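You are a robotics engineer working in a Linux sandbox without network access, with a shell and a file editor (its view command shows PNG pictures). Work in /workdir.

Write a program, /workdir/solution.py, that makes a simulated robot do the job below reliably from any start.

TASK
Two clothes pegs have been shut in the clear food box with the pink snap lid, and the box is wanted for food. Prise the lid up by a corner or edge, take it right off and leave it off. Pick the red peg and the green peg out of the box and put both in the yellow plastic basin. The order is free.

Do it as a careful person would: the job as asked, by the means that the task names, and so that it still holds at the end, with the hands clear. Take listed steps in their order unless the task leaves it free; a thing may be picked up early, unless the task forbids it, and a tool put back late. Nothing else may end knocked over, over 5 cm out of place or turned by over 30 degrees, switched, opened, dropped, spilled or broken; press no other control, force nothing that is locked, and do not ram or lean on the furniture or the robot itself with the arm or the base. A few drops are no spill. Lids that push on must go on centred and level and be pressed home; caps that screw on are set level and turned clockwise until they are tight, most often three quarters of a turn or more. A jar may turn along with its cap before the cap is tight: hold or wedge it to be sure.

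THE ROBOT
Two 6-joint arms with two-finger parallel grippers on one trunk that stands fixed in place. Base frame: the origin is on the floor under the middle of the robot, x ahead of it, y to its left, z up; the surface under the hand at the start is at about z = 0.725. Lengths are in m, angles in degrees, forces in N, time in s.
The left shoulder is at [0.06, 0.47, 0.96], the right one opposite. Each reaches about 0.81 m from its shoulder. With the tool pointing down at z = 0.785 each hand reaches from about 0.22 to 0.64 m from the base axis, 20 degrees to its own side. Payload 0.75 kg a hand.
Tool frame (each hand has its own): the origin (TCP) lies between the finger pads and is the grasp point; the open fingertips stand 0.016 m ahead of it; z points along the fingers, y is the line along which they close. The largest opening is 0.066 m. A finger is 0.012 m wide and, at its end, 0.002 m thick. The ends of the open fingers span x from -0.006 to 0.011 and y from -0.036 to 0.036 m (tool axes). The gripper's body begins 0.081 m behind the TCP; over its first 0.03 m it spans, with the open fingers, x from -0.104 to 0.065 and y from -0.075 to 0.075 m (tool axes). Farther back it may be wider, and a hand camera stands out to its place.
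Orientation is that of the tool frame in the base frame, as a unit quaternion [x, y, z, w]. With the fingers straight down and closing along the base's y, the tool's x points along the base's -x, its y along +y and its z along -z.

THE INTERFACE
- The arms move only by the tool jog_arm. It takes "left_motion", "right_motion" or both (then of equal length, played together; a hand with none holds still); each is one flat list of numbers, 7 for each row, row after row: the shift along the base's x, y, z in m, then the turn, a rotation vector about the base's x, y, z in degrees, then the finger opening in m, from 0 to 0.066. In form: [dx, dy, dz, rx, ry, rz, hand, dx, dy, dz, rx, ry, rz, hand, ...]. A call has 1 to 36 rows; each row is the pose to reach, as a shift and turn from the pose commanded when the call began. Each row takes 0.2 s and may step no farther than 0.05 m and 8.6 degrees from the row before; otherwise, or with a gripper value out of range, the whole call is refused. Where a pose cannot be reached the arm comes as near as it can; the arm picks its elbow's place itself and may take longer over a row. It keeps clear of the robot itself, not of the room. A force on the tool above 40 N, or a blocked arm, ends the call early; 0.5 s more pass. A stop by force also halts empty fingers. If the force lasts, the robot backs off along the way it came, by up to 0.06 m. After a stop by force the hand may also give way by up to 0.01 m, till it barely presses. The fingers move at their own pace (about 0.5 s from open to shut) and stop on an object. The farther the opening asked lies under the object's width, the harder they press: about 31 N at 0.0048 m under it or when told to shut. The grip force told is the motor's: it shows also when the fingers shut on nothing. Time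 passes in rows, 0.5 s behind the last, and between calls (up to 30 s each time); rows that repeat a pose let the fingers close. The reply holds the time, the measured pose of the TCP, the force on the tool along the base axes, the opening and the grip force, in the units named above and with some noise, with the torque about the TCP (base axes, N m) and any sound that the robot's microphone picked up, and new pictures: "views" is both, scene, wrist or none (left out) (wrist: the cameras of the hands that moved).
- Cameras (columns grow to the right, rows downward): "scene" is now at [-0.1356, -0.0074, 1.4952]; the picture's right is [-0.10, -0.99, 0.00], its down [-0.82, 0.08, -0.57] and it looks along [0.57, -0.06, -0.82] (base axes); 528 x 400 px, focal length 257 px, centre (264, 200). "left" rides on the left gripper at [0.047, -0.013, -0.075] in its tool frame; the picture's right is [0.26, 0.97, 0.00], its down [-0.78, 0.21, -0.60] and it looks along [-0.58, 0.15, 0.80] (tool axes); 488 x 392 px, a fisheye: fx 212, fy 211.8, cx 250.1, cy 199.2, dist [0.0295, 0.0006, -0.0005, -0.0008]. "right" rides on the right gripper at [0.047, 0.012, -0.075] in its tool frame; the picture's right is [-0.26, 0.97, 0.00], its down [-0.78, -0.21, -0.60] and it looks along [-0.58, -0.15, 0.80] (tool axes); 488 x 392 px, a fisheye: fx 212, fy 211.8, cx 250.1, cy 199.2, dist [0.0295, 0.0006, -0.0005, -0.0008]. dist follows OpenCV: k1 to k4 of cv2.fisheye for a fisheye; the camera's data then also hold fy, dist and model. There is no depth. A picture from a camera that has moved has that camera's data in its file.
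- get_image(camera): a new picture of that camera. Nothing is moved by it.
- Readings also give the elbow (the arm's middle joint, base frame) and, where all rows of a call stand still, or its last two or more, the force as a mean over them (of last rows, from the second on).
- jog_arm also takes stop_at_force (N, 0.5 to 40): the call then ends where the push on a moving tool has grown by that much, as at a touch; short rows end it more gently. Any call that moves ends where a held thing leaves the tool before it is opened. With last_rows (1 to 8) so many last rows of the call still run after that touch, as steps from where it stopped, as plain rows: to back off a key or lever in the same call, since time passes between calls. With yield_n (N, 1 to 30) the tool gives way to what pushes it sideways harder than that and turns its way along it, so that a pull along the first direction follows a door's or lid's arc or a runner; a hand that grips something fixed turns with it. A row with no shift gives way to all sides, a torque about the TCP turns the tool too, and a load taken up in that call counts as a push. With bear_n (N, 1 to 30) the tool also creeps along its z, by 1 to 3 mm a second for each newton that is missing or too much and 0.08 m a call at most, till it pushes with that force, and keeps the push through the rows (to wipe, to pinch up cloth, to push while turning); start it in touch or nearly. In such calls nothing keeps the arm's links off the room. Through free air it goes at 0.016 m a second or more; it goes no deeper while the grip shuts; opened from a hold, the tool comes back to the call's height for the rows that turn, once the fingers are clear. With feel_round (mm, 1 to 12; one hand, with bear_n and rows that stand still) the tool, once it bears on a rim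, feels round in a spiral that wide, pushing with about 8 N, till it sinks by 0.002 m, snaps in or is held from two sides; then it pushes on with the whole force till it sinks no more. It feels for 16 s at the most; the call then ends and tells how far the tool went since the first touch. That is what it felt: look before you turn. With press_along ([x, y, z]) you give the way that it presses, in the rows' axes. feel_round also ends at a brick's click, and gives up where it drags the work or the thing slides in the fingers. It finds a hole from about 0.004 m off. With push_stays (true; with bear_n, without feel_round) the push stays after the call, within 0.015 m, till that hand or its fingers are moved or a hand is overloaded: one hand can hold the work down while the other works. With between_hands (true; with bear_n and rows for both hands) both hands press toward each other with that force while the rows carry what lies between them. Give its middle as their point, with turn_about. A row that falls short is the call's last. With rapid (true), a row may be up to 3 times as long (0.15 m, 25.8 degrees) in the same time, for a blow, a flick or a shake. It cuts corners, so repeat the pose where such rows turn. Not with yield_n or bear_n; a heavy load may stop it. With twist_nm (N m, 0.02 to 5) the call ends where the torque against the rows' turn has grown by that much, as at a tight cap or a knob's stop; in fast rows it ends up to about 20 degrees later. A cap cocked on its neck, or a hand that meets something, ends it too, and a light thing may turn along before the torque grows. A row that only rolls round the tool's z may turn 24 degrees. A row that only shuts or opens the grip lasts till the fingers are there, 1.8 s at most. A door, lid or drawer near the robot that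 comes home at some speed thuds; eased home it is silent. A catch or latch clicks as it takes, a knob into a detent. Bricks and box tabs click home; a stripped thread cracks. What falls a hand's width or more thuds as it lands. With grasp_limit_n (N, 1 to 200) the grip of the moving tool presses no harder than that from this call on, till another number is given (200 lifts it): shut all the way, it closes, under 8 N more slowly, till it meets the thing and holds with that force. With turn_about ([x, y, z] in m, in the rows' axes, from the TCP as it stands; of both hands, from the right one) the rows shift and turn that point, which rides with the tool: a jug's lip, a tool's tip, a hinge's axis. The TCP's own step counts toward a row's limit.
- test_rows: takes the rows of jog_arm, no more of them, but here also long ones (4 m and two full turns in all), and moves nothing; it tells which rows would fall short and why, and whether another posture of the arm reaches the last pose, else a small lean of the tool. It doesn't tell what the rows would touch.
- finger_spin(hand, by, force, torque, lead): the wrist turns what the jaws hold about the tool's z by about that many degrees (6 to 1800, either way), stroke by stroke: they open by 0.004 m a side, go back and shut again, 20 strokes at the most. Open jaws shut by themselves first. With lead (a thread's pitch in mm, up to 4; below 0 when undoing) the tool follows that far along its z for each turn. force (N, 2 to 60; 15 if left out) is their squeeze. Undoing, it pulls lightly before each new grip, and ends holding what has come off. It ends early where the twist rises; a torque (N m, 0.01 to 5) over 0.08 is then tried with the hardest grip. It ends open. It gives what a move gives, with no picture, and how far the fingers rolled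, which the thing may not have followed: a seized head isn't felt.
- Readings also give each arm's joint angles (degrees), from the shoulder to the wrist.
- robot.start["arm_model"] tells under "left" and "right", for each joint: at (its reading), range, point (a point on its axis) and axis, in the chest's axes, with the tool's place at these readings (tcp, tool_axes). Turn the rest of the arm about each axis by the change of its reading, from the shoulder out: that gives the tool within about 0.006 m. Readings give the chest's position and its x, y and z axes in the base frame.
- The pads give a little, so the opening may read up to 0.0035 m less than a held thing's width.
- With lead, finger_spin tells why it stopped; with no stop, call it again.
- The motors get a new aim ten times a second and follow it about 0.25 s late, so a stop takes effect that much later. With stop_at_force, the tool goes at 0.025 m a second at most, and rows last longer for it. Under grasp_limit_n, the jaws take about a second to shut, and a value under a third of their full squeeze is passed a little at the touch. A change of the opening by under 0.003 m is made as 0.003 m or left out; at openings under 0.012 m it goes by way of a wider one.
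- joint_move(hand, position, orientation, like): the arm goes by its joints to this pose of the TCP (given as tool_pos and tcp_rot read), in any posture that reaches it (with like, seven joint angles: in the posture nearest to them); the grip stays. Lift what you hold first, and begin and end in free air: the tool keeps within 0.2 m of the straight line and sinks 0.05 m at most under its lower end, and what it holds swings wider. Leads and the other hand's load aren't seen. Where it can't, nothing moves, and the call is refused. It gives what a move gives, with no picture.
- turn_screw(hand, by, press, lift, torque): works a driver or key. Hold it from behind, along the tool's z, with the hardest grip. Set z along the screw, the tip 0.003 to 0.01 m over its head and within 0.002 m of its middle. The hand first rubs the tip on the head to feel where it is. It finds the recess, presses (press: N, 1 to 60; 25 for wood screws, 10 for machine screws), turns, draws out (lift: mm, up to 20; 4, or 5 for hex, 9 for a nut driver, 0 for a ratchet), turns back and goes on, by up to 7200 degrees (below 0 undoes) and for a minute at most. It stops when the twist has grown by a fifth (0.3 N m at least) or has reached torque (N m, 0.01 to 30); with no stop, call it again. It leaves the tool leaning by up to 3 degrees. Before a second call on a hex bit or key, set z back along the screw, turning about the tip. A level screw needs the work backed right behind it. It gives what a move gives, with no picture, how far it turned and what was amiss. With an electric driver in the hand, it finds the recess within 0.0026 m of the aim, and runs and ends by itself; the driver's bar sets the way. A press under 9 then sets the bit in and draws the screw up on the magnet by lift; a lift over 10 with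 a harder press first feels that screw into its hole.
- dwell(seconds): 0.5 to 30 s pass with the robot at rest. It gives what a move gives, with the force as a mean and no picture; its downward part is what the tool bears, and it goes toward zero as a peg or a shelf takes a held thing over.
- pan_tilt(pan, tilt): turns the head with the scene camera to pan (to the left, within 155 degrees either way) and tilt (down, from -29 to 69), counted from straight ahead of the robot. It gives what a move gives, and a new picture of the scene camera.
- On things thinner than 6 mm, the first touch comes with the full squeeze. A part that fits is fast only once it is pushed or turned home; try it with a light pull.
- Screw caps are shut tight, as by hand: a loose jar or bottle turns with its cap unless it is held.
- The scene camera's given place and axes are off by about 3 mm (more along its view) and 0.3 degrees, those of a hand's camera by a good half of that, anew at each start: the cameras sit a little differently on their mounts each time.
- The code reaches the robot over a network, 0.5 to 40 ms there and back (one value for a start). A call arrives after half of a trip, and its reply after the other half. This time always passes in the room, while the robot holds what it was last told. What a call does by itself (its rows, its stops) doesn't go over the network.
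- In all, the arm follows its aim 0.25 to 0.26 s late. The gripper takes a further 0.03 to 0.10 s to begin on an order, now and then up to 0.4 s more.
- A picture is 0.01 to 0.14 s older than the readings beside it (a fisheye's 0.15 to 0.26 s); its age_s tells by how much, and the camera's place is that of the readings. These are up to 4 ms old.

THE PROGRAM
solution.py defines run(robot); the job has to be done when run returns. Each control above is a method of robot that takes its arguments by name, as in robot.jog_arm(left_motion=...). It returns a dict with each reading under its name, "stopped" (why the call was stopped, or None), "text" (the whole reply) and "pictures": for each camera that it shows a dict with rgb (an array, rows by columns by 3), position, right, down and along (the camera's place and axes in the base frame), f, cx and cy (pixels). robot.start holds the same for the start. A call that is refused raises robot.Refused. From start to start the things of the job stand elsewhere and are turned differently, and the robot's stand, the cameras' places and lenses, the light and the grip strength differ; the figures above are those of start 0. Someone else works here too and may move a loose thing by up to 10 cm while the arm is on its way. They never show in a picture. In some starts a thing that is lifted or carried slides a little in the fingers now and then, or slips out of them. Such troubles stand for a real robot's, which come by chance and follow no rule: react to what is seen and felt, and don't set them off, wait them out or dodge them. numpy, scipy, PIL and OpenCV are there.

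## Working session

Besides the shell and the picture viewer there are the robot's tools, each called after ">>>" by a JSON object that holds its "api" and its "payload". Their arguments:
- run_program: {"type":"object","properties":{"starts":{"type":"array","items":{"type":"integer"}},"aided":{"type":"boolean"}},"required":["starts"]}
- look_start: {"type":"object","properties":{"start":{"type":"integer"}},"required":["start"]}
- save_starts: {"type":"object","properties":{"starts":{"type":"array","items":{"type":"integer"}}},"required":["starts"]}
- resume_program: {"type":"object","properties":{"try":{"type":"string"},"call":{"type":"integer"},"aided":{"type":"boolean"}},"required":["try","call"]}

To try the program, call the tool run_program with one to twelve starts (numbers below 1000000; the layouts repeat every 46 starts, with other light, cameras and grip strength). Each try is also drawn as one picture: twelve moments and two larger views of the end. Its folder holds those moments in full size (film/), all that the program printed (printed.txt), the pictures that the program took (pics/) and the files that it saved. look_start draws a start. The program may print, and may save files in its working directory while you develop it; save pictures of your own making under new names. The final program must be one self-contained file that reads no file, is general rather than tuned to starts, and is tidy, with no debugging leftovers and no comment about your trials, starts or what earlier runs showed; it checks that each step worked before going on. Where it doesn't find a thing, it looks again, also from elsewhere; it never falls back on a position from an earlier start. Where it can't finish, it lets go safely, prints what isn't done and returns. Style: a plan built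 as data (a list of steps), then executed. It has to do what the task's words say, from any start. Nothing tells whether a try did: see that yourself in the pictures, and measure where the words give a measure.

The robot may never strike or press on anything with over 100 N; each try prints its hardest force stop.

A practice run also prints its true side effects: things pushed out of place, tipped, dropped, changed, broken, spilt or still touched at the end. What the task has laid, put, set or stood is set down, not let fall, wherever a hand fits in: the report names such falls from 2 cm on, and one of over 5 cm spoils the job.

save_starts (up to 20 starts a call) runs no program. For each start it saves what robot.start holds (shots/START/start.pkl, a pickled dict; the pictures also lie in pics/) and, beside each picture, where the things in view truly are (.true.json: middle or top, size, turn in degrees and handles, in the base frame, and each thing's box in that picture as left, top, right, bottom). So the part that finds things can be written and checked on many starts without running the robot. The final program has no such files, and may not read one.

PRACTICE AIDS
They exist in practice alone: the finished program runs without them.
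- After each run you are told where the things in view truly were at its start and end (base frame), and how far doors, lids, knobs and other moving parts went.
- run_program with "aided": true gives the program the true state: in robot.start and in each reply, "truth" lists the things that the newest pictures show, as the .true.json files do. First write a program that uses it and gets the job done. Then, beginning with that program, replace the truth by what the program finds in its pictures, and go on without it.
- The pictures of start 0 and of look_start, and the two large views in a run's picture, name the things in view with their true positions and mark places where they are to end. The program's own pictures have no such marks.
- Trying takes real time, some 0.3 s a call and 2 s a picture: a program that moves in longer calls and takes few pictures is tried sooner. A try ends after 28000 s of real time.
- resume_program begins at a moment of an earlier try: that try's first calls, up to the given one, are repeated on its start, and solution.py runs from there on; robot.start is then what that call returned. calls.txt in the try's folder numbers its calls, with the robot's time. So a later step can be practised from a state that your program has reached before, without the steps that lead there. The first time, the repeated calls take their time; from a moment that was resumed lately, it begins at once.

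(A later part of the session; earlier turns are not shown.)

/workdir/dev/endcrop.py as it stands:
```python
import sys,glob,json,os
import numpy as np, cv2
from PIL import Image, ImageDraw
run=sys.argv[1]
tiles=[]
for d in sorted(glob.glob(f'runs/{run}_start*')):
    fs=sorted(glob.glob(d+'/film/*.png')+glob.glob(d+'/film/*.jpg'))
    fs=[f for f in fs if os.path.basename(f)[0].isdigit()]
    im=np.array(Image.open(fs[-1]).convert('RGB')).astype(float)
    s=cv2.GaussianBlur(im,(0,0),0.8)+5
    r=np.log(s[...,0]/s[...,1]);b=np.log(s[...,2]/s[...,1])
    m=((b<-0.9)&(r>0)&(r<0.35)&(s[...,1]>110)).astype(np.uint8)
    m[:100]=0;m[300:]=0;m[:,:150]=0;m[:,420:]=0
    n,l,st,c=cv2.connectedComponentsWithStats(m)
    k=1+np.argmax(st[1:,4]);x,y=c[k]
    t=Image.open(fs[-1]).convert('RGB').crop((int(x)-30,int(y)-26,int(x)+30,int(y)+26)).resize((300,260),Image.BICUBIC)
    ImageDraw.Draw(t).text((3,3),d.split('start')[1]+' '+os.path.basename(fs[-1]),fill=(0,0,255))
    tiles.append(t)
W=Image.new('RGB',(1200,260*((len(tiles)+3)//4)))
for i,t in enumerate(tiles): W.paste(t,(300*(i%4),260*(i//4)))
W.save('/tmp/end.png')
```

>>> {"api": "run_program", "payload": {"starts": [357,358,359,360,361,362,363,364,365,366,367]}}

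```text
start 357: the program ran to its end; ended at 322 s after 269 calls; force stops 0; side effects: none; picture: runs/101_start357/film.png
truly, at the start (base frame, m): food box middle [0.49, 0.1, 0.789], turned 90.0 degrees; plastic basin middle [0.483, -0.178, 0.751], turned 26.0 degrees; lid middle [0.49, 0.1, 0.816], turned 90.0 degrees; round chopping board middle [0.51, 0.1, 0.742], turned 90.0 degrees; clothes peg middle [0.691, 0.294, 0.73], turned 90.0 degrees; clothes peg jaw middle [0.691, 0.305, 0.73], turned to -0.0 degrees (shut 0.0, open 26.0)
truly, at the end (base frame, m): food box middle [0.496, 0.093, 0.789], turned 94.0 degrees; clothes peg middle [0.47, -0.192, 0.734], turned 96.0 degrees; plastic basin middle [0.477, -0.179, 0.751], turned 27.0 degrees; clothes peg middle [0.472, -0.165, 0.734], turned 101.0 degrees; tea cup middle [0.451, -0.569, 0.781], turned 90.0 degrees; tea cup middle [0.458, -0.645, 0.781], turned 90.0 degrees; tea cup middle [0.522, -0.648, 0.781], turned 90.0 degrees; teapot lid middle [0.618, -0.616, 0.888], turned -120.0 degrees; garlic clove middle [0.435, -0.77, 0.732], turned 111.0 degrees; teapot middle [0.619, -0.613, 0.818], turned -120.0 degrees; tea tray middle [0.565, -0.5, 0.742], turned 87.0 degrees; garlic clove middle [0.476, -0.772, 0.732], turned 161.0 degrees; garlic clove middle [0.434, -0.804, 0.732], turned 136.0 degrees; stone pestle middle [0.534, -0.799, 0.8], turned 90.0 degrees; lid middle [0.379, 0.312, 0.73], turned 94.0 degrees; garlic clove middle [0.475, -0.806, 0.732], turned -174.0 degrees
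truly, parts that move: clothes peg jaw turns from 0 (shut) to 26 (open) degrees: -0 at the start, -0 to -0 on the way, -0 at the end; clothes peg jaw turns from 0 (shut) to 26 (open) degrees: -0 at the start, -0 to -0 on the way, -0 at the end; clothes peg jaw turns from 0 (shut) to 26 (open) degrees: -0 at the start, -0 to -0 on the way, -0 at the end; clothes peg jaw turns from 0 (shut) to 26 (open) degrees: -0 at the start, -0 to -0 on the way, -0 at the end; clothes peg jaw turns from 0 (shut) to 26 (open) degrees: -0 at the start, -0 to -0 on the way, -0 at the end; clothes peg jaw turns from 0 (shut) to 26 (open) degrees: -0 at the start, -0 to -0 on the way, -0 at the end; clothes peg jaw turns from 0 (shut) to 26 (open) degrees: -0 at the start, -0 to -0 on the way, -0 at the end; clothes peg jaw turns from 0 (shut) to 26 (open) degrees: -0 at the start, -0 to -0 on the way, -0 at the end
Done: the lid is off and both pegs are in the basin.

start 358: the program ran to its end; ended at 278 s after 216 calls; force stops 0; side effects: none; picture: runs/101_start358/film.png
truly, at the start (base frame, m): food box middle [0.4, 0.336, 0.789], turned 90.0 degrees; plastic basin middle [0.483, -0.014, 0.751], turned -139.0 degrees; lid middle [0.4, 0.336, 0.816], turned 90.0 degrees; round chopping board middle [0.42, 0.336, 0.742], turned 90.0 degrees; clothes peg middle [0.601, 0.53, 0.73], turned 90.0 degrees; clothes peg jaw middle [0.601, 0.541, 0.73], turned to -0.0 degrees (shut 0.0, open 26.0)
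truly, at the end (base frame, m): food box middle [0.363, 0.336, 0.789], turned 94.0 degrees; clothes peg middle [0.474, -0.022, 0.734], turned 94.0 degrees; plastic basin middle [0.478, 0.001, 0.751], turned -138.0 degrees; clothes peg middle [0.471, 0.008, 0.734], turned 99.0 degrees; lid middle [0.351, 0.603, 0.73], turned 91.0 degrees; tea cup middle [0.502, -0.519, 0.781], turned 90.0 degrees; tea cup middle [0.508, -0.595, 0.781], turned 90.0 degrees; tea cup middle [0.573, -0.598, 0.781], turned 90.0 degrees; garlic clove middle [0.486, -0.72, 0.732], turned 111.0 degrees; round chopping board middle [0.42, 0.336, 0.742], turned 90.0 degrees; garlic clove middle [0.484, -0.754, 0.732], turned 136.0 degrees; garlic clove middle [0.527, -0.722, 0.732], turned 161.0 degrees; teapot lid middle [0.668, -0.566, 0.888], turned -120.0 degrees; stone pestle middle [0.584, -0.749, 0.8], turned 90.0 degrees; garlic clove middle [0.525, -0.755, 0.732], turned -174.0 degrees; clothes peg jaw middle [0.601, 0.541, 0.73], turned to -0.0 degrees (shut 0.0, open 26.0)
truly, parts that move: clothes peg jaw turns from 0 (shut) to 26 (open) degrees: -0 at the start, -0 to -0 on the way, -0 at the end; clothes peg jaw turns from 0 (shut) to 26 (open) degrees: -0 at the start, -0 to -0 on the way, -0 at the end; clothes peg jaw turns from 0 (shut) to 26 (open) degrees: -0 at the start, -0 to -0 on the way, -0 at the end; clothes peg jaw turns from 0 (shut) to 26 (open) degrees: -0 at the start, -0 to -0 on the way, -0 at the end; clothes peg jaw turns from 0 (shut) to 26 (open) degrees: -0 at the start, -0 to -0 on the way, -0 at the end; clothes peg jaw turns from 0 (shut) to 26 (open) degrees: -0 at the start, -0 to -0 on the way, -0 at the end; clothes peg jaw turns from 0 (shut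) to 26 (open) degrees: -0 at the start, -0 to -0 on the way, -0 at the end; clothes peg jaw turns from 0 (shut) to 26 (open) degrees: -0 at the start, -0 to -0 on the way, -0 at the end
Done: the lid is off and both pegs are in the basin.

start 359: the program ran to its end; ended at 310 s after 257 calls; force stops 0; side effects: none; picture: runs/101_start359/film.png
truly, at the start (base frame, m): food box middle [0.462, 0.1, 0.789], turned 90.0 degrees; plastic basin middle [0.393, -0.144, 0.751], turned 68.0 degrees; lid middle [0.462, 0.1, 0.816], turned 90.0 degrees; round chopping board middle [0.482, 0.1, 0.742], turned 90.0 degrees; clothes peg middle [0.663, 0.294, 0.73], turned 90.0 degrees; clothes peg jaw middle [0.663, 0.305, 0.73], turned to -0.0 degrees (shut 0.0, open 26.0)
truly, at the end (base frame, m): food box middle [0.466, 0.091, 0.789], turned 88.0 degrees; clothes peg middle [0.38, -0.157, 0.734], turned 89.0 degrees; plastic basin middle [0.388, -0.144, 0.751], turned 68.0 degrees; clothes peg middle [0.386, -0.131, 0.734], turned 94.0 degrees; tea cup middle [0.451, -0.569, 0.781], turned 90.0 degrees; tea cup middle [0.458, -0.645, 0.781], turned 90.0 degrees; tea cup middle [0.522, -0.648, 0.781], turned 90.0 degrees; teapot lid middle [0.618, -0.616, 0.888], turned -120.0 degrees; tea tray middle [0.565, -0.5, 0.742], turned 87.0 degrees; lid middle [0.36, 0.338, 0.73], turned 88.0 degrees; teapot middle [0.619, -0.613, 0.818], turned -120.0 degrees; garlic clove middle [0.434, -0.804, 0.732], turned 136.0 degrees; stone pestle middle [0.534, -0.799, 0.8], turned 90.0 degrees; garlic clove middle [0.475, -0.806, 0.732], turned -174.0 degrees
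truly, parts that move: clothes peg jaw turns from 0 (shut) to 26 (open) degrees: -0 at the start, -0 to -0 on the way, -0 at the end; clothes peg jaw turns from 0 (shut) to 26 (open) degrees: -0 at the start, -0 to -0 on the way, -0 at the end; clothes peg jaw turns from 0 (shut) to 26 (open) degrees: -0 at the start, -0 to -0 on the way, -0 at the end; clothes peg jaw turns from 0 (shut) to 26 (open) degrees: -0 at the start, -0 to -0 on the way, -0 at the end; clothes peg jaw turns from 0 (shut) to 26 (open) degrees: -0 at the start, -0 to -0 on the way, -0 at the end; clothes peg jaw turns from 0 (shut) to 26 (open) degrees: -0 at the start, -0 to -0 on the way, -0 at the end; clothes peg jaw turns from 0 (shut) to 26 (open) degrees: -0 at the start, -0 to -0 on the way, -0 at the end; clothes peg jaw turns from 0 (shut) to 26 (open) degrees: -0 at the start, -0 to -0 on the way, -0 at the end
Done: the lid is off and both pegs are in the basin.

start 360: the program ran to its end; ended at 255 s after 207 calls; force stops 1, the hardest at 40 N; side effects: none; picture: runs/101_start360/film.png
truly, at the start (base frame, m): food box middle [0.4, 0.275, 0.789], turned 90.0 degrees; plastic basin middle [0.531, 0.001, 0.751], turned -5.0 degrees; lid middle [0.4, 0.275, 0.816], turned 90.0 degrees; round chopping board middle [0.42, 0.275, 0.742], turned 90.0 degrees; clothes peg middle [0.601, 0.469, 0.73], turned 90.0 degrees; clothes peg jaw middle [0.601, 0.48, 0.73], turned to -0.0 degrees (shut 0.0, open 26.0)
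truly, at the end (base frame, m): food box middle [0.406, 0.278, 0.789], turned 83.0 degrees; clothes peg middle [0.515, -0.006, 0.734], turned 77.0 degrees; plastic basin middle [0.525, 0.016, 0.751], turned -4.0 degrees; clothes peg middle [0.522, 0.019, 0.734], turned 83.0 degrees; lid middle [0.401, 0.547, 0.73], turned 92.0 degrees; tea cup middle [0.501, -0.569, 0.781], turned 90.0 degrees; tea cup middle [0.508, -0.645, 0.781], turned 90.0 degrees; tea cup middle [0.572, -0.648, 0.781], turned 90.0 degrees; teapot lid middle [0.668, -0.616, 0.888], turned -120.0 degrees; garlic clove middle [0.526, -0.772, 0.732], turned 161.0 degrees; tea tray middle [0.615, -0.5, 0.742], turned 87.0 degrees; clothes peg jaw middle [0.601, 0.48, 0.73], turned to -0.0 degrees (shut 0.0, open 26.0); teapot middle [0.669, -0.613, 0.818], turned -120.0 degrees; clothes peg middle [0.601, 0.469, 0.73], turned 90.0 degrees; round chopping board middle [0.42, 0.275, 0.742], turned 90.0 degrees; stone pestle middle [0.584, -0.799, 0.8], turned 90.0 degrees
truly, parts that move: clothes peg jaw turns from 0 (shut) to 26 (open) degrees: -0 at the start, -0 to -0 on the way, -0 at the end; clothes peg jaw turns from 0 (shut) to 26 (open) degrees: -0 at the start, -0 to -0 on the way, -0 at the end; clothes peg jaw turns from 0 (shut) to 26 (open) degrees: -0 at the start, -0 to -0 on the way, -0 at the end; clothes peg jaw turns from 0 (shut) to 26 (open) degrees: -0 at the start, -0 to -0 on the way, -0 at the end; clothes peg jaw turns from 0 (shut) to 26 (open) degrees: -0 at the start, -0 to -0 on the way, -0 at the end; clothes peg jaw turns from 0 (shut) to 26 (open) degrees: -0 at the start, -0 to -0 on the way, -0 at the end; clothes peg jaw turns from 0 (shut) to 26 (open) degrees: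 -0 at the start, -0 to -0 on the way, -0 at the end; clothes peg jaw turns from 0 (shut) to 26 (open) degrees: -0 at the start, -0 to -0 on the way, -0 at the end
prise the lid up: stopped in row 1 (left hand): the force on the tool passed its limit at 40 N (the readings are from after the stop); the commanded pose is now the measured one
Done: the lid is off and both pegs are in the basin.

start 361: the program ran to its end; ended at 305 s after 250 calls; force stops 0; side effects: none; picture: runs/101_start361/film.png
truly, at the start (base frame, m): food box middle [0.437, 0.15, 0.789], turned 90.0 degrees; plastic basin middle [0.472, -0.133, 0.751], turned 26.0 degrees; lid middle [0.437, 0.15, 0.816], turned 90.0 degrees; round chopping board middle [0.457, 0.15, 0.742], turned 90.0 degrees; clothes peg middle [0.638, 0.344, 0.73], turned 90.0 degrees; clothes peg jaw middle [0.638, 0.355, 0.73], turned to -0.0 degrees (shut 0.0, open 26.0)
truly, at the end (base frame, m): food box middle [0.44, 0.14, 0.789], turned 91.0 degrees; clothes peg middle [0.452, -0.145, 0.734], turned 84.0 degrees; plastic basin middle [0.464, -0.131, 0.751], turned 28.0 degrees; clothes peg middle [0.456, -0.123, 0.734], turned 91.0 degrees; tea cup middle [0.501, -0.519, 0.781], turned 90.0 degrees; tea cup middle [0.508, -0.595, 0.781], turned 90.0 degrees; lid middle [0.363, 0.382, 0.73], turned 92.0 degrees; tea cup middle [0.572, -0.598, 0.781], turned 90.0 degrees; garlic clove middle [0.485, -0.72, 0.732], turned 111.0 degrees; garlic clove middle [0.484, -0.754, 0.732], turned 136.0 degrees; garlic clove middle [0.526, -0.722, 0.732], turned 161.0 degrees; teapot lid middle [0.668, -0.566, 0.888], turned -120.0 degrees; stone pestle middle [0.584, -0.749, 0.8],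 turned 90.0 degrees; garlic clove middle [0.525, -0.756, 0.732], turned -174.0 degrees; teapot middle [0.669, -0.563, 0.818], turned -120.0 degrees; tea tray middle [0.615, -0.45, 0.742], turned 87.0 degrees
truly, parts that move: clothes peg jaw turns from 0 (shut) to 26 (open) degrees: -0 at the start, -0 to -0 on the way, -0 at the end; clothes peg jaw turns from 0 (shut) to 26 (open) degrees: -0 at the start, -0 to -0 on the way, -0 at the end; clothes peg jaw turns from 0 (shut) to 26 (open) degrees: -0 at the start, -0 to -0 on the way, -0 at the end; clothes peg jaw turns from 0 (shut) to 26 (open) degrees: -0 at the start, -0 to -0 on the way, -0 at the end; clothes peg jaw turns from 0 (shut) to 26 (open) degrees: -0 at the start, -0 to -0 on the way, -0 at the end; clothes peg jaw turns from 0 (shut) to 26 (open) degrees: -0 at the start, -0 to -0 on the way, -0 at the end; clothes peg jaw turns from 0 (shut) to 26 (open) degrees: -0 at the start, -0 to -0 on the way, -0 at the end; clothes peg jaw turns from 0 (shut) to 26 (open) degrees: -0 at the start, -0 to -0 on the way, -0 at the end
Done: the lid is off and both pegs are in the basin.

start 362: the program ran to its end; ended at 298 s after 247 calls; force stops 0; side effects: none; picture: runs/101_start362/film.png
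truly, at the start (base frame, m): food box middle [0.463, 0.05, 0.789], turned 90.0 degrees; plastic basin middle [0.388, -0.2, 0.751], turned 19.0 degrees; lid middle [0.463, 0.05, 0.816], turned 90.0 degrees; round chopping board middle [0.483, 0.05, 0.742], turned 90.0 degrees; clothes peg middle [0.664, 0.244, 0.73], turned 90.0 degrees; clothes peg jaw middle [0.664, 0.255, 0.73], turned to -0.0 degrees (shut 0.0, open 26.0)
truly, at the end (base frame, m): food box middle [0.471, 0.037, 0.789], turned 91.0 degrees; clothes peg middle [0.379, -0.22, 0.734], turned 94.0 degrees; plastic basin middle [0.386, -0.204, 0.751], turned 19.0 degrees; clothes peg middle [0.385, -0.186, 0.734], turned 107.0 degrees; tea cup middle [0.501, -0.619, 0.781], turned 90.0 degrees; tea cup middle [0.508, -0.695, 0.781], turned 90.0 degrees; tea cup middle [0.572, -0.698, 0.781], turned 90.0 degrees; teapot lid middle [0.668, -0.666, 0.888], turned -120.0 degrees; tea tray middle [0.615, -0.55, 0.742], turned 87.0 degrees; lid middle [0.375, 0.282, 0.73], turned 92.0 degrees; teapot middle [0.669, -0.663, 0.818], turned -120.0 degrees; clothes peg jaw middle [0.378, -0.209, 0.734], turned to -0.0 degrees (shut 0.0, open 26.0)
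truly, parts that move: clothes peg jaw turns from 0 (shut) to 26 (open) degrees: -0 at the start, -0 to -0 on the way, -0 at the end; clothes peg jaw turns from 0 (shut) to 26 (open) degrees: -0 at the start, -0 to -0 on the way, -0 at the end; clothes peg jaw turns from 0 (shut) to 26 (open) degrees: -0 at the start, -0 to -0 on the way, -0 at the end; clothes peg jaw turns from 0 (shut) to 26 (open) degrees: -0 at the start, -0 to -0 on the way, -0 at the end; clothes peg jaw turns from 0 (shut) to 26 (open) degrees: -0 at the start, -0 to -0 on the way, -0 at the end; clothes peg jaw turns from 0 (shut) to 26 (open) degrees: -0 at the start, -0 to -0 on the way, -0 at the end; clothes peg jaw turns from 0 (shut) to 26 (open) degrees: -0 at the start, -0 to -0 on the way, -0 at the end; clothes peg jaw turns from 0 (shut) to 26 (open) degrees: -0 at the start, -0 to -0 on the way, -0 at the end
Done: the lid is off and both pegs are in the basin.

start 363: the program ran to its end; ended at 318 s after 261 calls; force stops 0; side effects: none; picture: runs/101_start363/film.png
truly, at the start (base frame, m): food box middle [0.486, 0.1, 0.789], turned 90.0 degrees; plastic basin middle [0.499, -0.193, 0.751], turned 169.0 degrees; lid middle [0.486, 0.1, 0.816], turned 90.0 degrees; round chopping board middle [0.506, 0.1, 0.742], turned 90.0 degrees; clothes peg middle [0.687, 0.294, 0.73], turned 90.0 degrees; clothes peg jaw middle [0.687, 0.305, 0.73], turned to -0.0 degrees (shut 0.0, open 26.0); tea tray middle [0.565, -0.5, 0.742], turned 87.0 degrees
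truly, at the end (base frame, m): food box middle [0.491, 0.101, 0.789], turned 93.0 degrees; clothes peg middle [0.49, -0.217, 0.734], turned 77.0 degrees; plastic basin middle [0.5, -0.197, 0.751], turned 169.0 degrees; clothes peg middle [0.492, -0.192, 0.734], turned 92.0 degrees; tea cup middle [0.452, -0.569, 0.781], turned 90.0 degrees; tea cup middle [0.458, -0.645, 0.781], turned 90.0 degrees; tea cup middle [0.523, -0.648, 0.781], turned 90.0 degrees; teapot lid middle [0.618, -0.616, 0.888], turned -120.0 degrees; tea tray middle [0.565, -0.5, 0.742], turned 87.0 degrees; teapot middle [0.62, -0.613, 0.818], turned -120.0 degrees; lid middle [0.396, 0.333, 0.73], turned 102.0 degrees; garlic clove middle [0.434, -0.804, 0.732], turned 136.0 degrees; stone pestle middle [0.534, -0.799, 0.8], turned 90.0 degrees
truly, parts that move: clothes peg jaw turns from 0 (shut) to 26 (open) degrees: -0 at the start, -0 to -0 on the way, -0 at the end; clothes peg jaw turns from 0 (shut) to 26 (open) degrees: -0 at the start, -0 to -0 on the way, -0 at the end; clothes peg jaw turns from 0 (shut) to 26 (open) degrees: -0 at the start, -0 to -0 on the way, -0 at the end; clothes peg jaw turns from 0 (shut) to 26 (open) degrees: -0 at the start, -0 to -0 on the way, -0 at the end; clothes peg jaw turns from 0 (shut) to 26 (open) degrees: -0 at the start, -0 to -0 on the way, -0 at the end; clothes peg jaw turns from 0 (shut) to 26 (open) degrees: -0 at the start, -0 to -0 on the way, -0 at the end; clothes peg jaw turns from 0 (shut) to 26 (open) degrees: -0 at the start, -0 to -0 on the way, -0 at the end; clothes peg jaw turns from 0 (shut) to 26 (open) degrees: -0 at the start, -0 to -0 on the way, -0 at the end
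Done: the lid is off and both pegs are in the basin.

start 364: the program ran to its end; ended at 215 s after 176 calls; force stops 0; side effects: none; picture: runs/101_start364/film.png
truly, at the start (base frame, m): food box middle [0.45, 0.163, 0.789], turned 90.0 degrees; plastic basin middle [0.394, -0.124, 0.751], turned -143.0 degrees; lid middle [0.45, 0.163, 0.816], turned 90.0 degrees; round chopping board middle [0.47, 0.163, 0.742], turned 90.0 degrees; clothes peg middle [0.651, 0.357, 0.73], turned 90.0 degrees; clothes peg jaw middle [0.651, 0.368, 0.73], turned to -0.0 degrees (shut 0.0, open 26.0)
truly, at the end (base frame, m): food box middle [0.456, 0.142, 0.789], turned 89.0 degrees; clothes peg middle [0.391, -0.143, 0.734], turned 87.0 degrees; plastic basin middle [0.39, -0.114, 0.751], turned -144.0 degrees; clothes peg middle [0.39, -0.113, 0.734], turned 90.0 degrees; tea cup middle [0.551, -0.619, 0.781], turned 90.0 degrees; lid middle [0.418, 0.416, 0.73], turned 95.0 degrees; tea cup middle [0.558, -0.695, 0.781], turned 90.0 degrees; tea cup middle [0.622, -0.698, 0.781], turned 90.0 degrees; teapot lid middle [0.718, -0.666, 0.888], turned -120.0 degrees; tea tray middle [0.665, -0.55, 0.742], turned 87.0 degrees; garlic clove middle [0.534, -0.854, 0.732], turned 136.0 degrees
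truly, parts that move: clothes peg jaw turns from 0 (shut) to 26 (open) degrees: -0 at the start, -0 to -0 on the way, -0 at the end; clothes peg jaw turns from 0 (shut) to 26 (open) degrees: -0 at the start, -0 to -0 on the way, -0 at the end; clothes peg jaw turns from 0 (shut) to 26 (open) degrees: -0 at the start, -0 to -0 on the way, -0 at the end; clothes peg jaw turns from 0 (shut) to 26 (open) degrees: -0 at the start, -0 to -0 on the way, -0 at the end; clothes peg jaw turns from 0 (shut) to 26 (open) degrees: -0 at the start, -0 to -0 on the way, -0 at the end; clothes peg jaw turns from 0 (shut) to 26 (open) degrees: -0 at the start, -0 to -0 on the way, -0 at the end; clothes peg jaw turns from 0 (shut) to 26 (open) degrees: -0 at the start, -0 to -0 on the way, -0 at the end; clothes peg jaw turns from 0 (shut) to 26 (open) degrees: -0 at the start, -0 to -0 on the way, -0 at the end
Done: the lid is off and both pegs are in the basin.

start 365: the program ran to its end; ended at 311 s after 255 calls; force stops 0; side effects: none; picture: runs/101_start365/film.png
truly, at the start (base frame, m): food box middle [0.508, 0.05, 0.789], turned 90.0 degrees; plastic basin middle [0.675, -0.225, 0.751], turned -137.0 degrees; lid middle [0.508, 0.05, 0.816], turned 90.0 degrees; round chopping board middle [0.528, 0.05, 0.742], turned 90.0 degrees; clothes peg middle [0.709, 0.244, 0.73], turned 90.0 degrees; clothes peg jaw middle [0.709, 0.255, 0.73], turned to -0.0 degrees (shut 0.0, open 26.0)
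truly, at the end (base frame, m): food box middle [0.512, 0.032, 0.789], turned 91.0 degrees; clothes peg middle [0.667, -0.244, 0.734], turned 92.0 degrees; plastic basin middle [0.674, -0.227, 0.751], turned -135.0 degrees; tea cup middle [0.501, -0.619, 0.781], turned 90.0 degrees; tea cup middle [0.508, -0.695, 0.781], turned 90.0 degrees; tea cup middle [0.572, -0.698, 0.781], turned 90.0 degrees; teapot lid middle [0.668, -0.666, 0.888], turned -120.0 degrees; tea tray middle [0.615, -0.55, 0.742], turned 87.0 degrees; teapot middle [0.669, -0.663, 0.818], turned -120.0 degrees; lid middle [0.385, 0.258, 0.73], turned 94.0 degrees; stone pestle middle [0.584, -0.849, 0.8], turned 90.0 degrees
truly, parts that move: clothes peg jaw turns from 0 (shut) to 26 (open) degrees: -0 at the start, -0 to -0 on the way, -0 at the end; clothes peg jaw turns from 0 (shut) to 26 (open) degrees: -0 at the start, -0 to -0 on the way, -0 at the end; clothes peg jaw turns from 0 (shut) to 26 (open) degrees: -0 at the start, -0 to -0 on the way, -0 at the end; clothes peg jaw turns from 0 (shut) to 26 (open) degrees: -0 at the start, -0 to -0 on the way, -0 at the end; clothes peg jaw turns from 0 (shut) to 26 (open) degrees: -0 at the start, -0 to -0 on the way, -0 at the end; clothes peg jaw turns from 0 (shut) to 26 (open) degrees: -0 at the start, -0 to -0 on the way, -0 at the end; clothes peg jaw turns from 0 (shut) to 26 (open) degrees: -0 at the start, -0 to -0 on the way, -0 at the end; clothes peg jaw turns from 0 (shut) to 26 (open) degrees: -0 at the start, -0 to -0 on the way, -0 at the end
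Done: the lid is off and both pegs are in the basin.

start 366: the program ran to its end; ended at 213 s after 174 calls; force stops 0; side effects: none; picture: runs/101_start366/film.png
truly, at the start (base frame, m): food box middle [0.382, 0.05, 0.789], turned 90.0 degrees; plastic basin middle [0.523, -0.214, 0.751], turned 13.0 degrees; lid middle [0.382, 0.05, 0.816], turned 90.0 degrees; round chopping board middle [0.402, 0.05, 0.742], turned 90.0 degrees; clothes peg middle [0.583, 0.244, 0.73], turned 90.0 degrees; clothes peg jaw middle [0.583, 0.255, 0.73], turned to -0.0 degrees (shut 0.0, open 26.0)
truly, at the end (base frame, m): food box middle [0.384, 0.041, 0.789], turned 93.0 degrees; clothes peg middle [0.513, -0.23, 0.734], turned 94.0 degrees; plastic basin middle [0.522, -0.215, 0.751], turned 12.0 degrees; clothes peg middle [0.518, -0.204, 0.734], turned 94.0 degrees; tea cup middle [0.551, -0.619, 0.781], turned 90.0 degrees; tea cup middle [0.558, -0.695, 0.781], turned 90.0 degrees; lid middle [0.404, 0.323, 0.73], turned 94.0 degrees; tea cup middle [0.622, -0.698, 0.781], turned 90.0 degrees; teapot lid middle [0.718, -0.666, 0.888], turned -120.0 degrees; tea tray middle [0.665, -0.55, 0.742], turned 87.0 degrees
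truly, parts that move: clothes peg jaw turns from 0 (shut) to 26 (open) degrees: -0 at the start, -0 to -0 on the way, -0 at the end; clothes peg jaw turns from 0 (shut) to 26 (open) degrees: -0 at the start, -0 to -0 on the way, -0 at the end; clothes peg jaw turns from 0 (shut) to 26 (open) degrees: -0 at the start, -0 to -0 on the way, -0 at the end; clothes peg jaw turns from 0 (shut) to 26 (open) degrees: -0 at the start, -0 to -0 on the way, -0 at the end; clothes peg jaw turns from 0 (shut) to 26 (open) degrees: -0 at the start, -0 to -0 on the way, -0 at the end; clothes peg jaw turns from 0 (shut) to 26 (open) degrees: -0 at the start, -0 to -0 on the way, -0 at the end; clothes peg jaw turns from 0 (shut) to 26 (open) degrees: -0 at the start, -0 to -0 on the way, -0 at the end; clothes peg jaw turns from 0 (shut) to 26 (open) degrees: -0 at the start, -0 to -0 on the way, -0 at the end
Done: the lid is off and both pegs are in the basin.

start 367: the program ran to its end; ended at 213 s after 175 calls; force stops 0; side effects: none; picture: runs/101_start367/film.png
truly, at the start (base frame, m): food box middle [0.45, 0.231, 0.789], turned 90.0 degrees; plastic basin middle [0.37, -0.05, 0.751], turned -137.0 degrees; lid middle [0.45, 0.231, 0.816], turned 90.0 degrees; round chopping board middle [0.47, 0.231, 0.742], turned 90.0 degrees
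truly, at the end (base frame, m): food box middle [0.448, 0.203, 0.789], turned 92.0 degrees; clothes peg middle [0.359, -0.058, 0.734], turned 93.0 degrees; plastic basin middle [0.364, -0.036, 0.751], turned -137.0 degrees; clothes peg middle [0.357, -0.034, 0.734], turned 90.0 degrees; lid middle [0.444, 0.484, 0.73], turned 90.0 degrees; tea cup middle [0.552, -0.569, 0.781], turned 90.0 degrees; tea cup middle [0.558, -0.645, 0.781], turned 90.0 degrees; tea cup middle [0.623, -0.648, 0.781], turned 90.0 degrees; garlic clove middle [0.536, -0.77, 0.732], turned 111.0 degrees; teapot lid middle [0.718, -0.616, 0.888], turned -120.0 degrees; garlic clove middle [0.577, -0.772, 0.732], turned 161.0 degrees; tea tray middle [0.665, -0.5, 0.742], turned 87.0 degrees; garlic clove middle [0.575, -0.805, 0.732], turned -174.0 degrees; stone pestle middle [0.634, -0.799, 0.8], turned 90.0 degrees; teapot middle [0.72, -0.613, 0.818], turned -120.0 degrees; round chopping board middle [0.47, 0.231, 0.742], turned 90.0 degrees
truly, parts that move: clothes peg jaw turns from 0 (shut) to 26 (open) degrees: -0 at the start, -0 to -0 on the way, -0 at the end; clothes peg jaw turns from 0 (shut) to 26 (open) degrees: -0 at the start, -0 to -0 on the way, -0 at the end; clothes peg jaw turns from 0 (shut) to 26 (open) degrees: -0 at the start, -0 to -0 on the way, -0 at the end; clothes peg jaw turns from 0 (shut) to 26 (open) degrees: -0 at the start, -0 to -0 on the way, -0 at the end; clothes peg jaw turns from 0 (shut) to 26 (open) degrees: -0 at the start, -0 to -0 on the way, -0 at the end; clothes peg jaw turns from 0 (shut) to 26 (open) degrees: -0 at the start, -0 to -0 on the way, -0 at the end; clothes peg jaw turns from 0 (shut) to 26 (open) degrees: -0 at the start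, -0 to -0 on the way, -0 at the end; clothes peg jaw turns from 0 (shut) to 26 (open) degrees: -0 at the start, -0 to -0 on the way, -0 at the end
Done: the lid is off and both pegs are in the basin.
```

```bash
cd /workdir && python3 dev/endcrop.py 100 && cp /tmp/end.png /tmp/end100.png
```

```text
(no output)
```

View /tmp/end100.png

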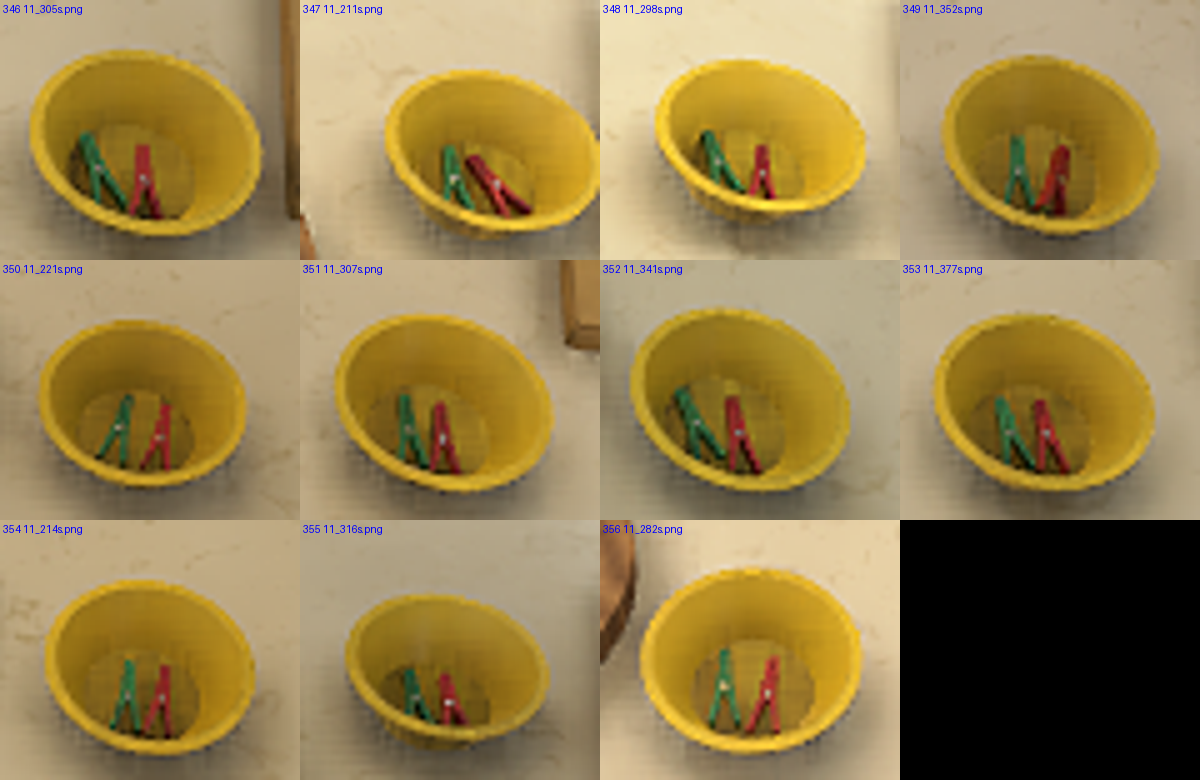

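```bash
cd /workdir && python3 dev/endcrop.py 101; cmp solution.py dev/main.py && for r in 098_start322 101_start367; do cmp solution.py runs/$r/solution.py; done; echo same; head -c 900 runs/099_start345/calls.txt; echo; grep -il "thud\|clatter\|crack" runs/09[89]_*/calls.txt runs/10[01]_*/calls.txt; grep -v "^Done" runs/09[89]_*/printed.txt runs/10[01]_*/printed.txt | cut -c1-170; ls runs/099_start345/pics | grep png | tr '\n' ' '; echo; ls runs/098_start325/pics | grep png | tr '\n' ' '
```

```text
same
1 2.2 s joint_move
2 3.1 s jog_arm
3 5.3 s joint_move
4 6.3 s jog_arm
5 7.5 s pan_tilt
6 11.2 s joint_move
7 12.8 s jog_arm
8 15.8 s joint_move
9 16.8 s jog_arm
10 17.7 s jog_arm
11 17.7 s get_image
12 19.1 s jog_arm
13 20.3 s jog_arm
14 21.3 s jog_arm
15 21.3 s get_image
16 22.9 s jog_arm
17 23.9 s jog_arm
18 25.0 s jog_arm
19 26.0 s jog_arm
20 26.0 s get_image
21 27.8 s jog_arm
22 28.8 s jog_arm
23 28.8 s get_image
24 31.0 s jog_arm
25 32.2 s jog_arm
26 33.8 s jog_arm
27 35.3 s jog_arm
28 36.9 s jog_arm
29 38.5 s jog_arm
30 40.0 s jog_arm
31 41.6 s jog_arm
32 43.1 s jog_arm
33 44.5 s jog_arm
34 46.0 s jog_arm
35 47.2 s jog_arm
36 48.4 s jog_arm
37 49.9 s jog_arm
38 51.5 s jog_arm
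39 53.0 s jog_arm
40 54.8 s jog_arm
41 58.1 s joint_move
42 59.1 s jog_arm
43 60.4 s jog_arm
44 63.5 s joint_move
45 64.4 s jog_arm
46 65.5 s pan_tilt
47 68.5 s joint_move
48 70.7 s jog_arm
49 71.7 s jog_arm
5
runs/098_start325/printed.txt:put the green peg in the basin: something is under the right hand
runs/098_start329/printed.txt:take the lid off: the fingers did not get the loose lid
runs/099_start345/printed.txt:put the green peg in the basin: something is under the right hand
runs/099_start345/printed.txt:put the red peg in the basin: the left hand does not see the red peg where it was
runs/100_start349/printed.txt:take the lid off: the fingers did not get the loose lid
runs/100_start352/printed.txt:take the lid off: the fingers did not get the loose lid
runs/100_start353/printed.txt:take the lid off: the fingers did not get the loose lid
runs/101_start360/printed.txt:prise the lid up: stopped in row 1 (left hand): the force on the tool passed its limit at 40 N (the readings are from after the stop); the c
000_left.png 000_right.png 000_scene.png 006_scene.png 013_right.png 018_right.png 024_left.png 027_left.png 056_scene.png 061_left.png 065_left.png 071_left.png 088_scene.png 092_left.png 097_left.png 100_left.png 134_right.png 140_right.png 144_right.png 161_scene.png 165_right.png 170_right.png 187_right.png 195_left.png 199_left.png 204_left.png 210_scene.png 214_left.png 218_left.png 222_left.png 253_right.png 256_right.png 262_right.png 278_right.png 282_right.png 299_right.png 304_right.png 
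000_left.png 000_right.png 000_scene.png 006_scene.png 013_right.png 016_right.png 022_left.png 027_left.png 060_scene.png 065_left.png 068_left.png 074_left.png 091_scene.png 095_left.png 101_left.png 107_left.png 142_right.png 147_right.png 152_right.png 169_scene.png 172_right.png 177_right.png 195_right.png 203_left.png 207_left.png 210_left.png 243_right.png 249_right.png 253_right.png 266_right.png 270_right.png 289_right.png 294_right.png 
```

View /tmp/end.png

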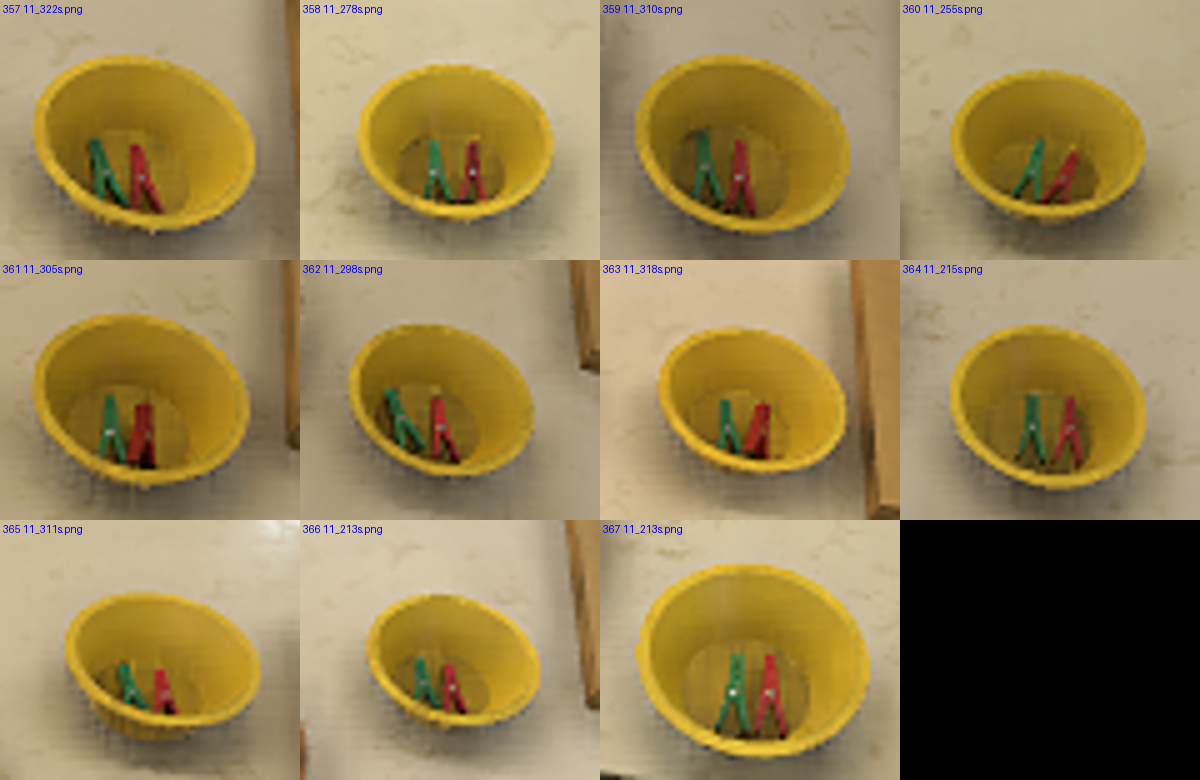

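```bash
cd /workdir && python3 - <<'EOF'
from PIL import Image, ImageDraw
fs=['098_start325/pics/152_right','098_start325/pics/169_scene','098_start325/pics/172_right','099_start345/pics/144_right','099_start345/pics/161_scene','099_start345/pics/204_left']
W=Image.new('RGB',(1500,800))
for i,f in enumerate(fs):
    t=Image.open(f'runs/{f}.png').convert('RGB'); ImageDraw.Draw(t).text((3,3),f,fill=(255,255,0)); W.paste(t,(500*(i%3),400*(i//3)))
W.save('/tmp/a.png')
EOF
sed -n 128,152p runs/098_start325/calls.txt | tr '\n' ';'; echo; sed -n 120,146p runs/099_start345/calls.txt | tr '\n' ';'
```

```text
128 162.3 s get_image;129 163.4 s jog_arm;130 164.9 s jog_arm;131 165.8 s jog_arm;132 166.8 s jog_arm;133 167.7 s jog_arm;134 168.6 s jog_arm;135 170.1 s jog_arm;136 171.6 s jog_arm;137 173.3 s jog_arm;138 174.5 s jog_arm;139 177.5 s jog_arm;140 178.4 s jog_arm;141 180.1 s joint_move;142 181.0 s jog_arm;143 182.0 s pan_tilt;144 186.1 s jog_arm;145 187.0 s jog_arm;146 187.0 s get_image;147 188.0 s jog_arm;148 189.1 s jog_arm;149 190.1 s jog_arm;150 191.0 s jog_arm;151 191.0 s get_image;152 192.2 s jog_arm;
120 164.9 s jog_arm;121 165.0 s get_image;122 166.0 s jog_arm;123 167.6 s jog_arm;124 168.5 s jog_arm;125 169.5 s jog_arm;126 170.5 s jog_arm;127 171.4 s jog_arm;128 173.0 s jog_arm;129 174.5 s jog_arm;130 176.3 s jog_arm;131 177.4 s jog_arm;132 180.7 s jog_arm;133 181.8 s jog_arm;134 183.6 s joint_move;135 184.6 s jog_arm;136 185.6 s pan_tilt;137 190.3 s jog_arm;138 191.3 s jog_arm;139 192.3 s jog_arm;140 192.3 s get_image;141 193.5 s jog_arm;142 194.8 s jog_arm;143 195.8 s jog_arm;144 195.8 s get_image;145 197.3 s jog_arm;146 198.6 s jog_arm;
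```

View /tmp/a.png

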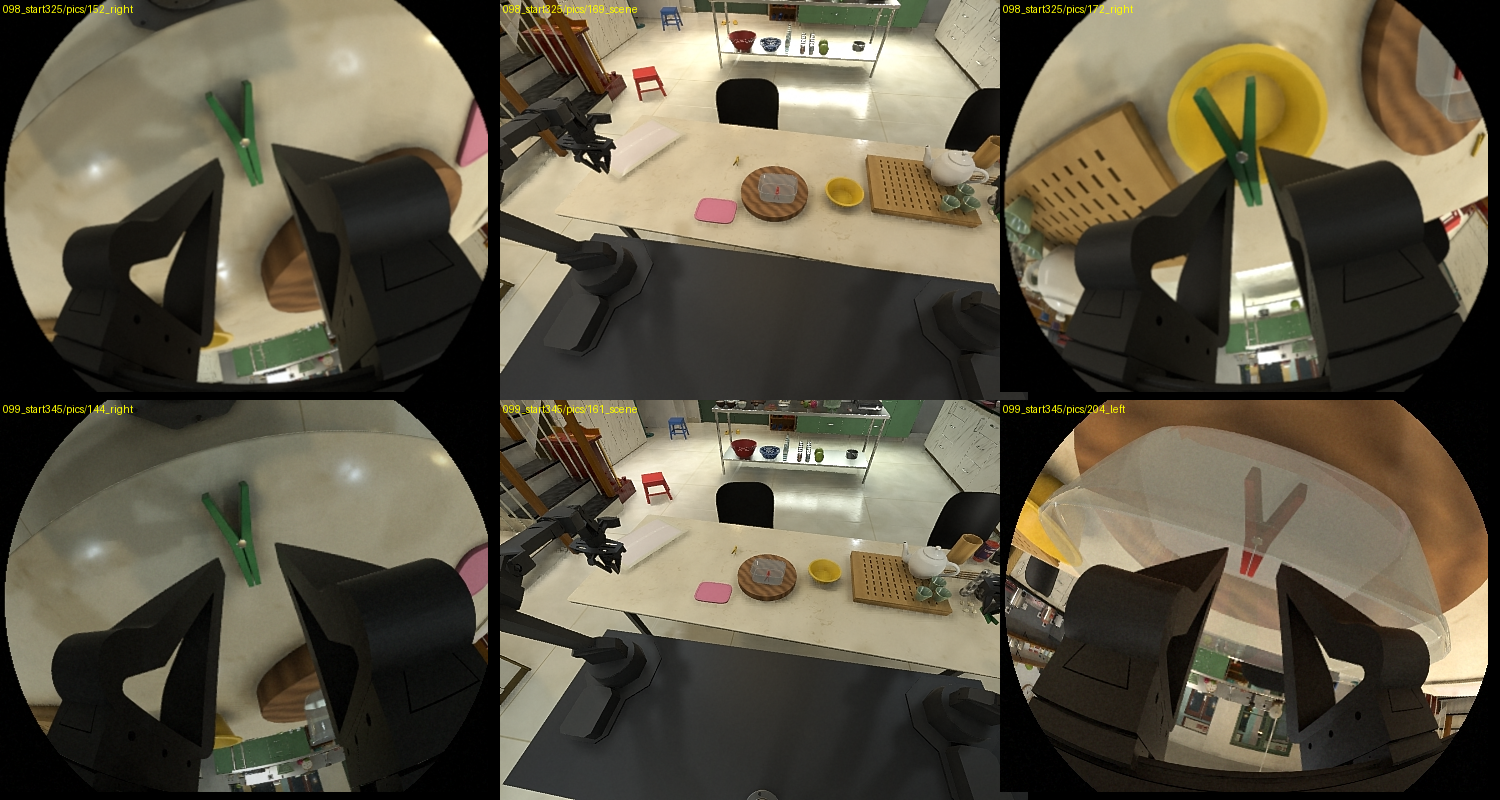

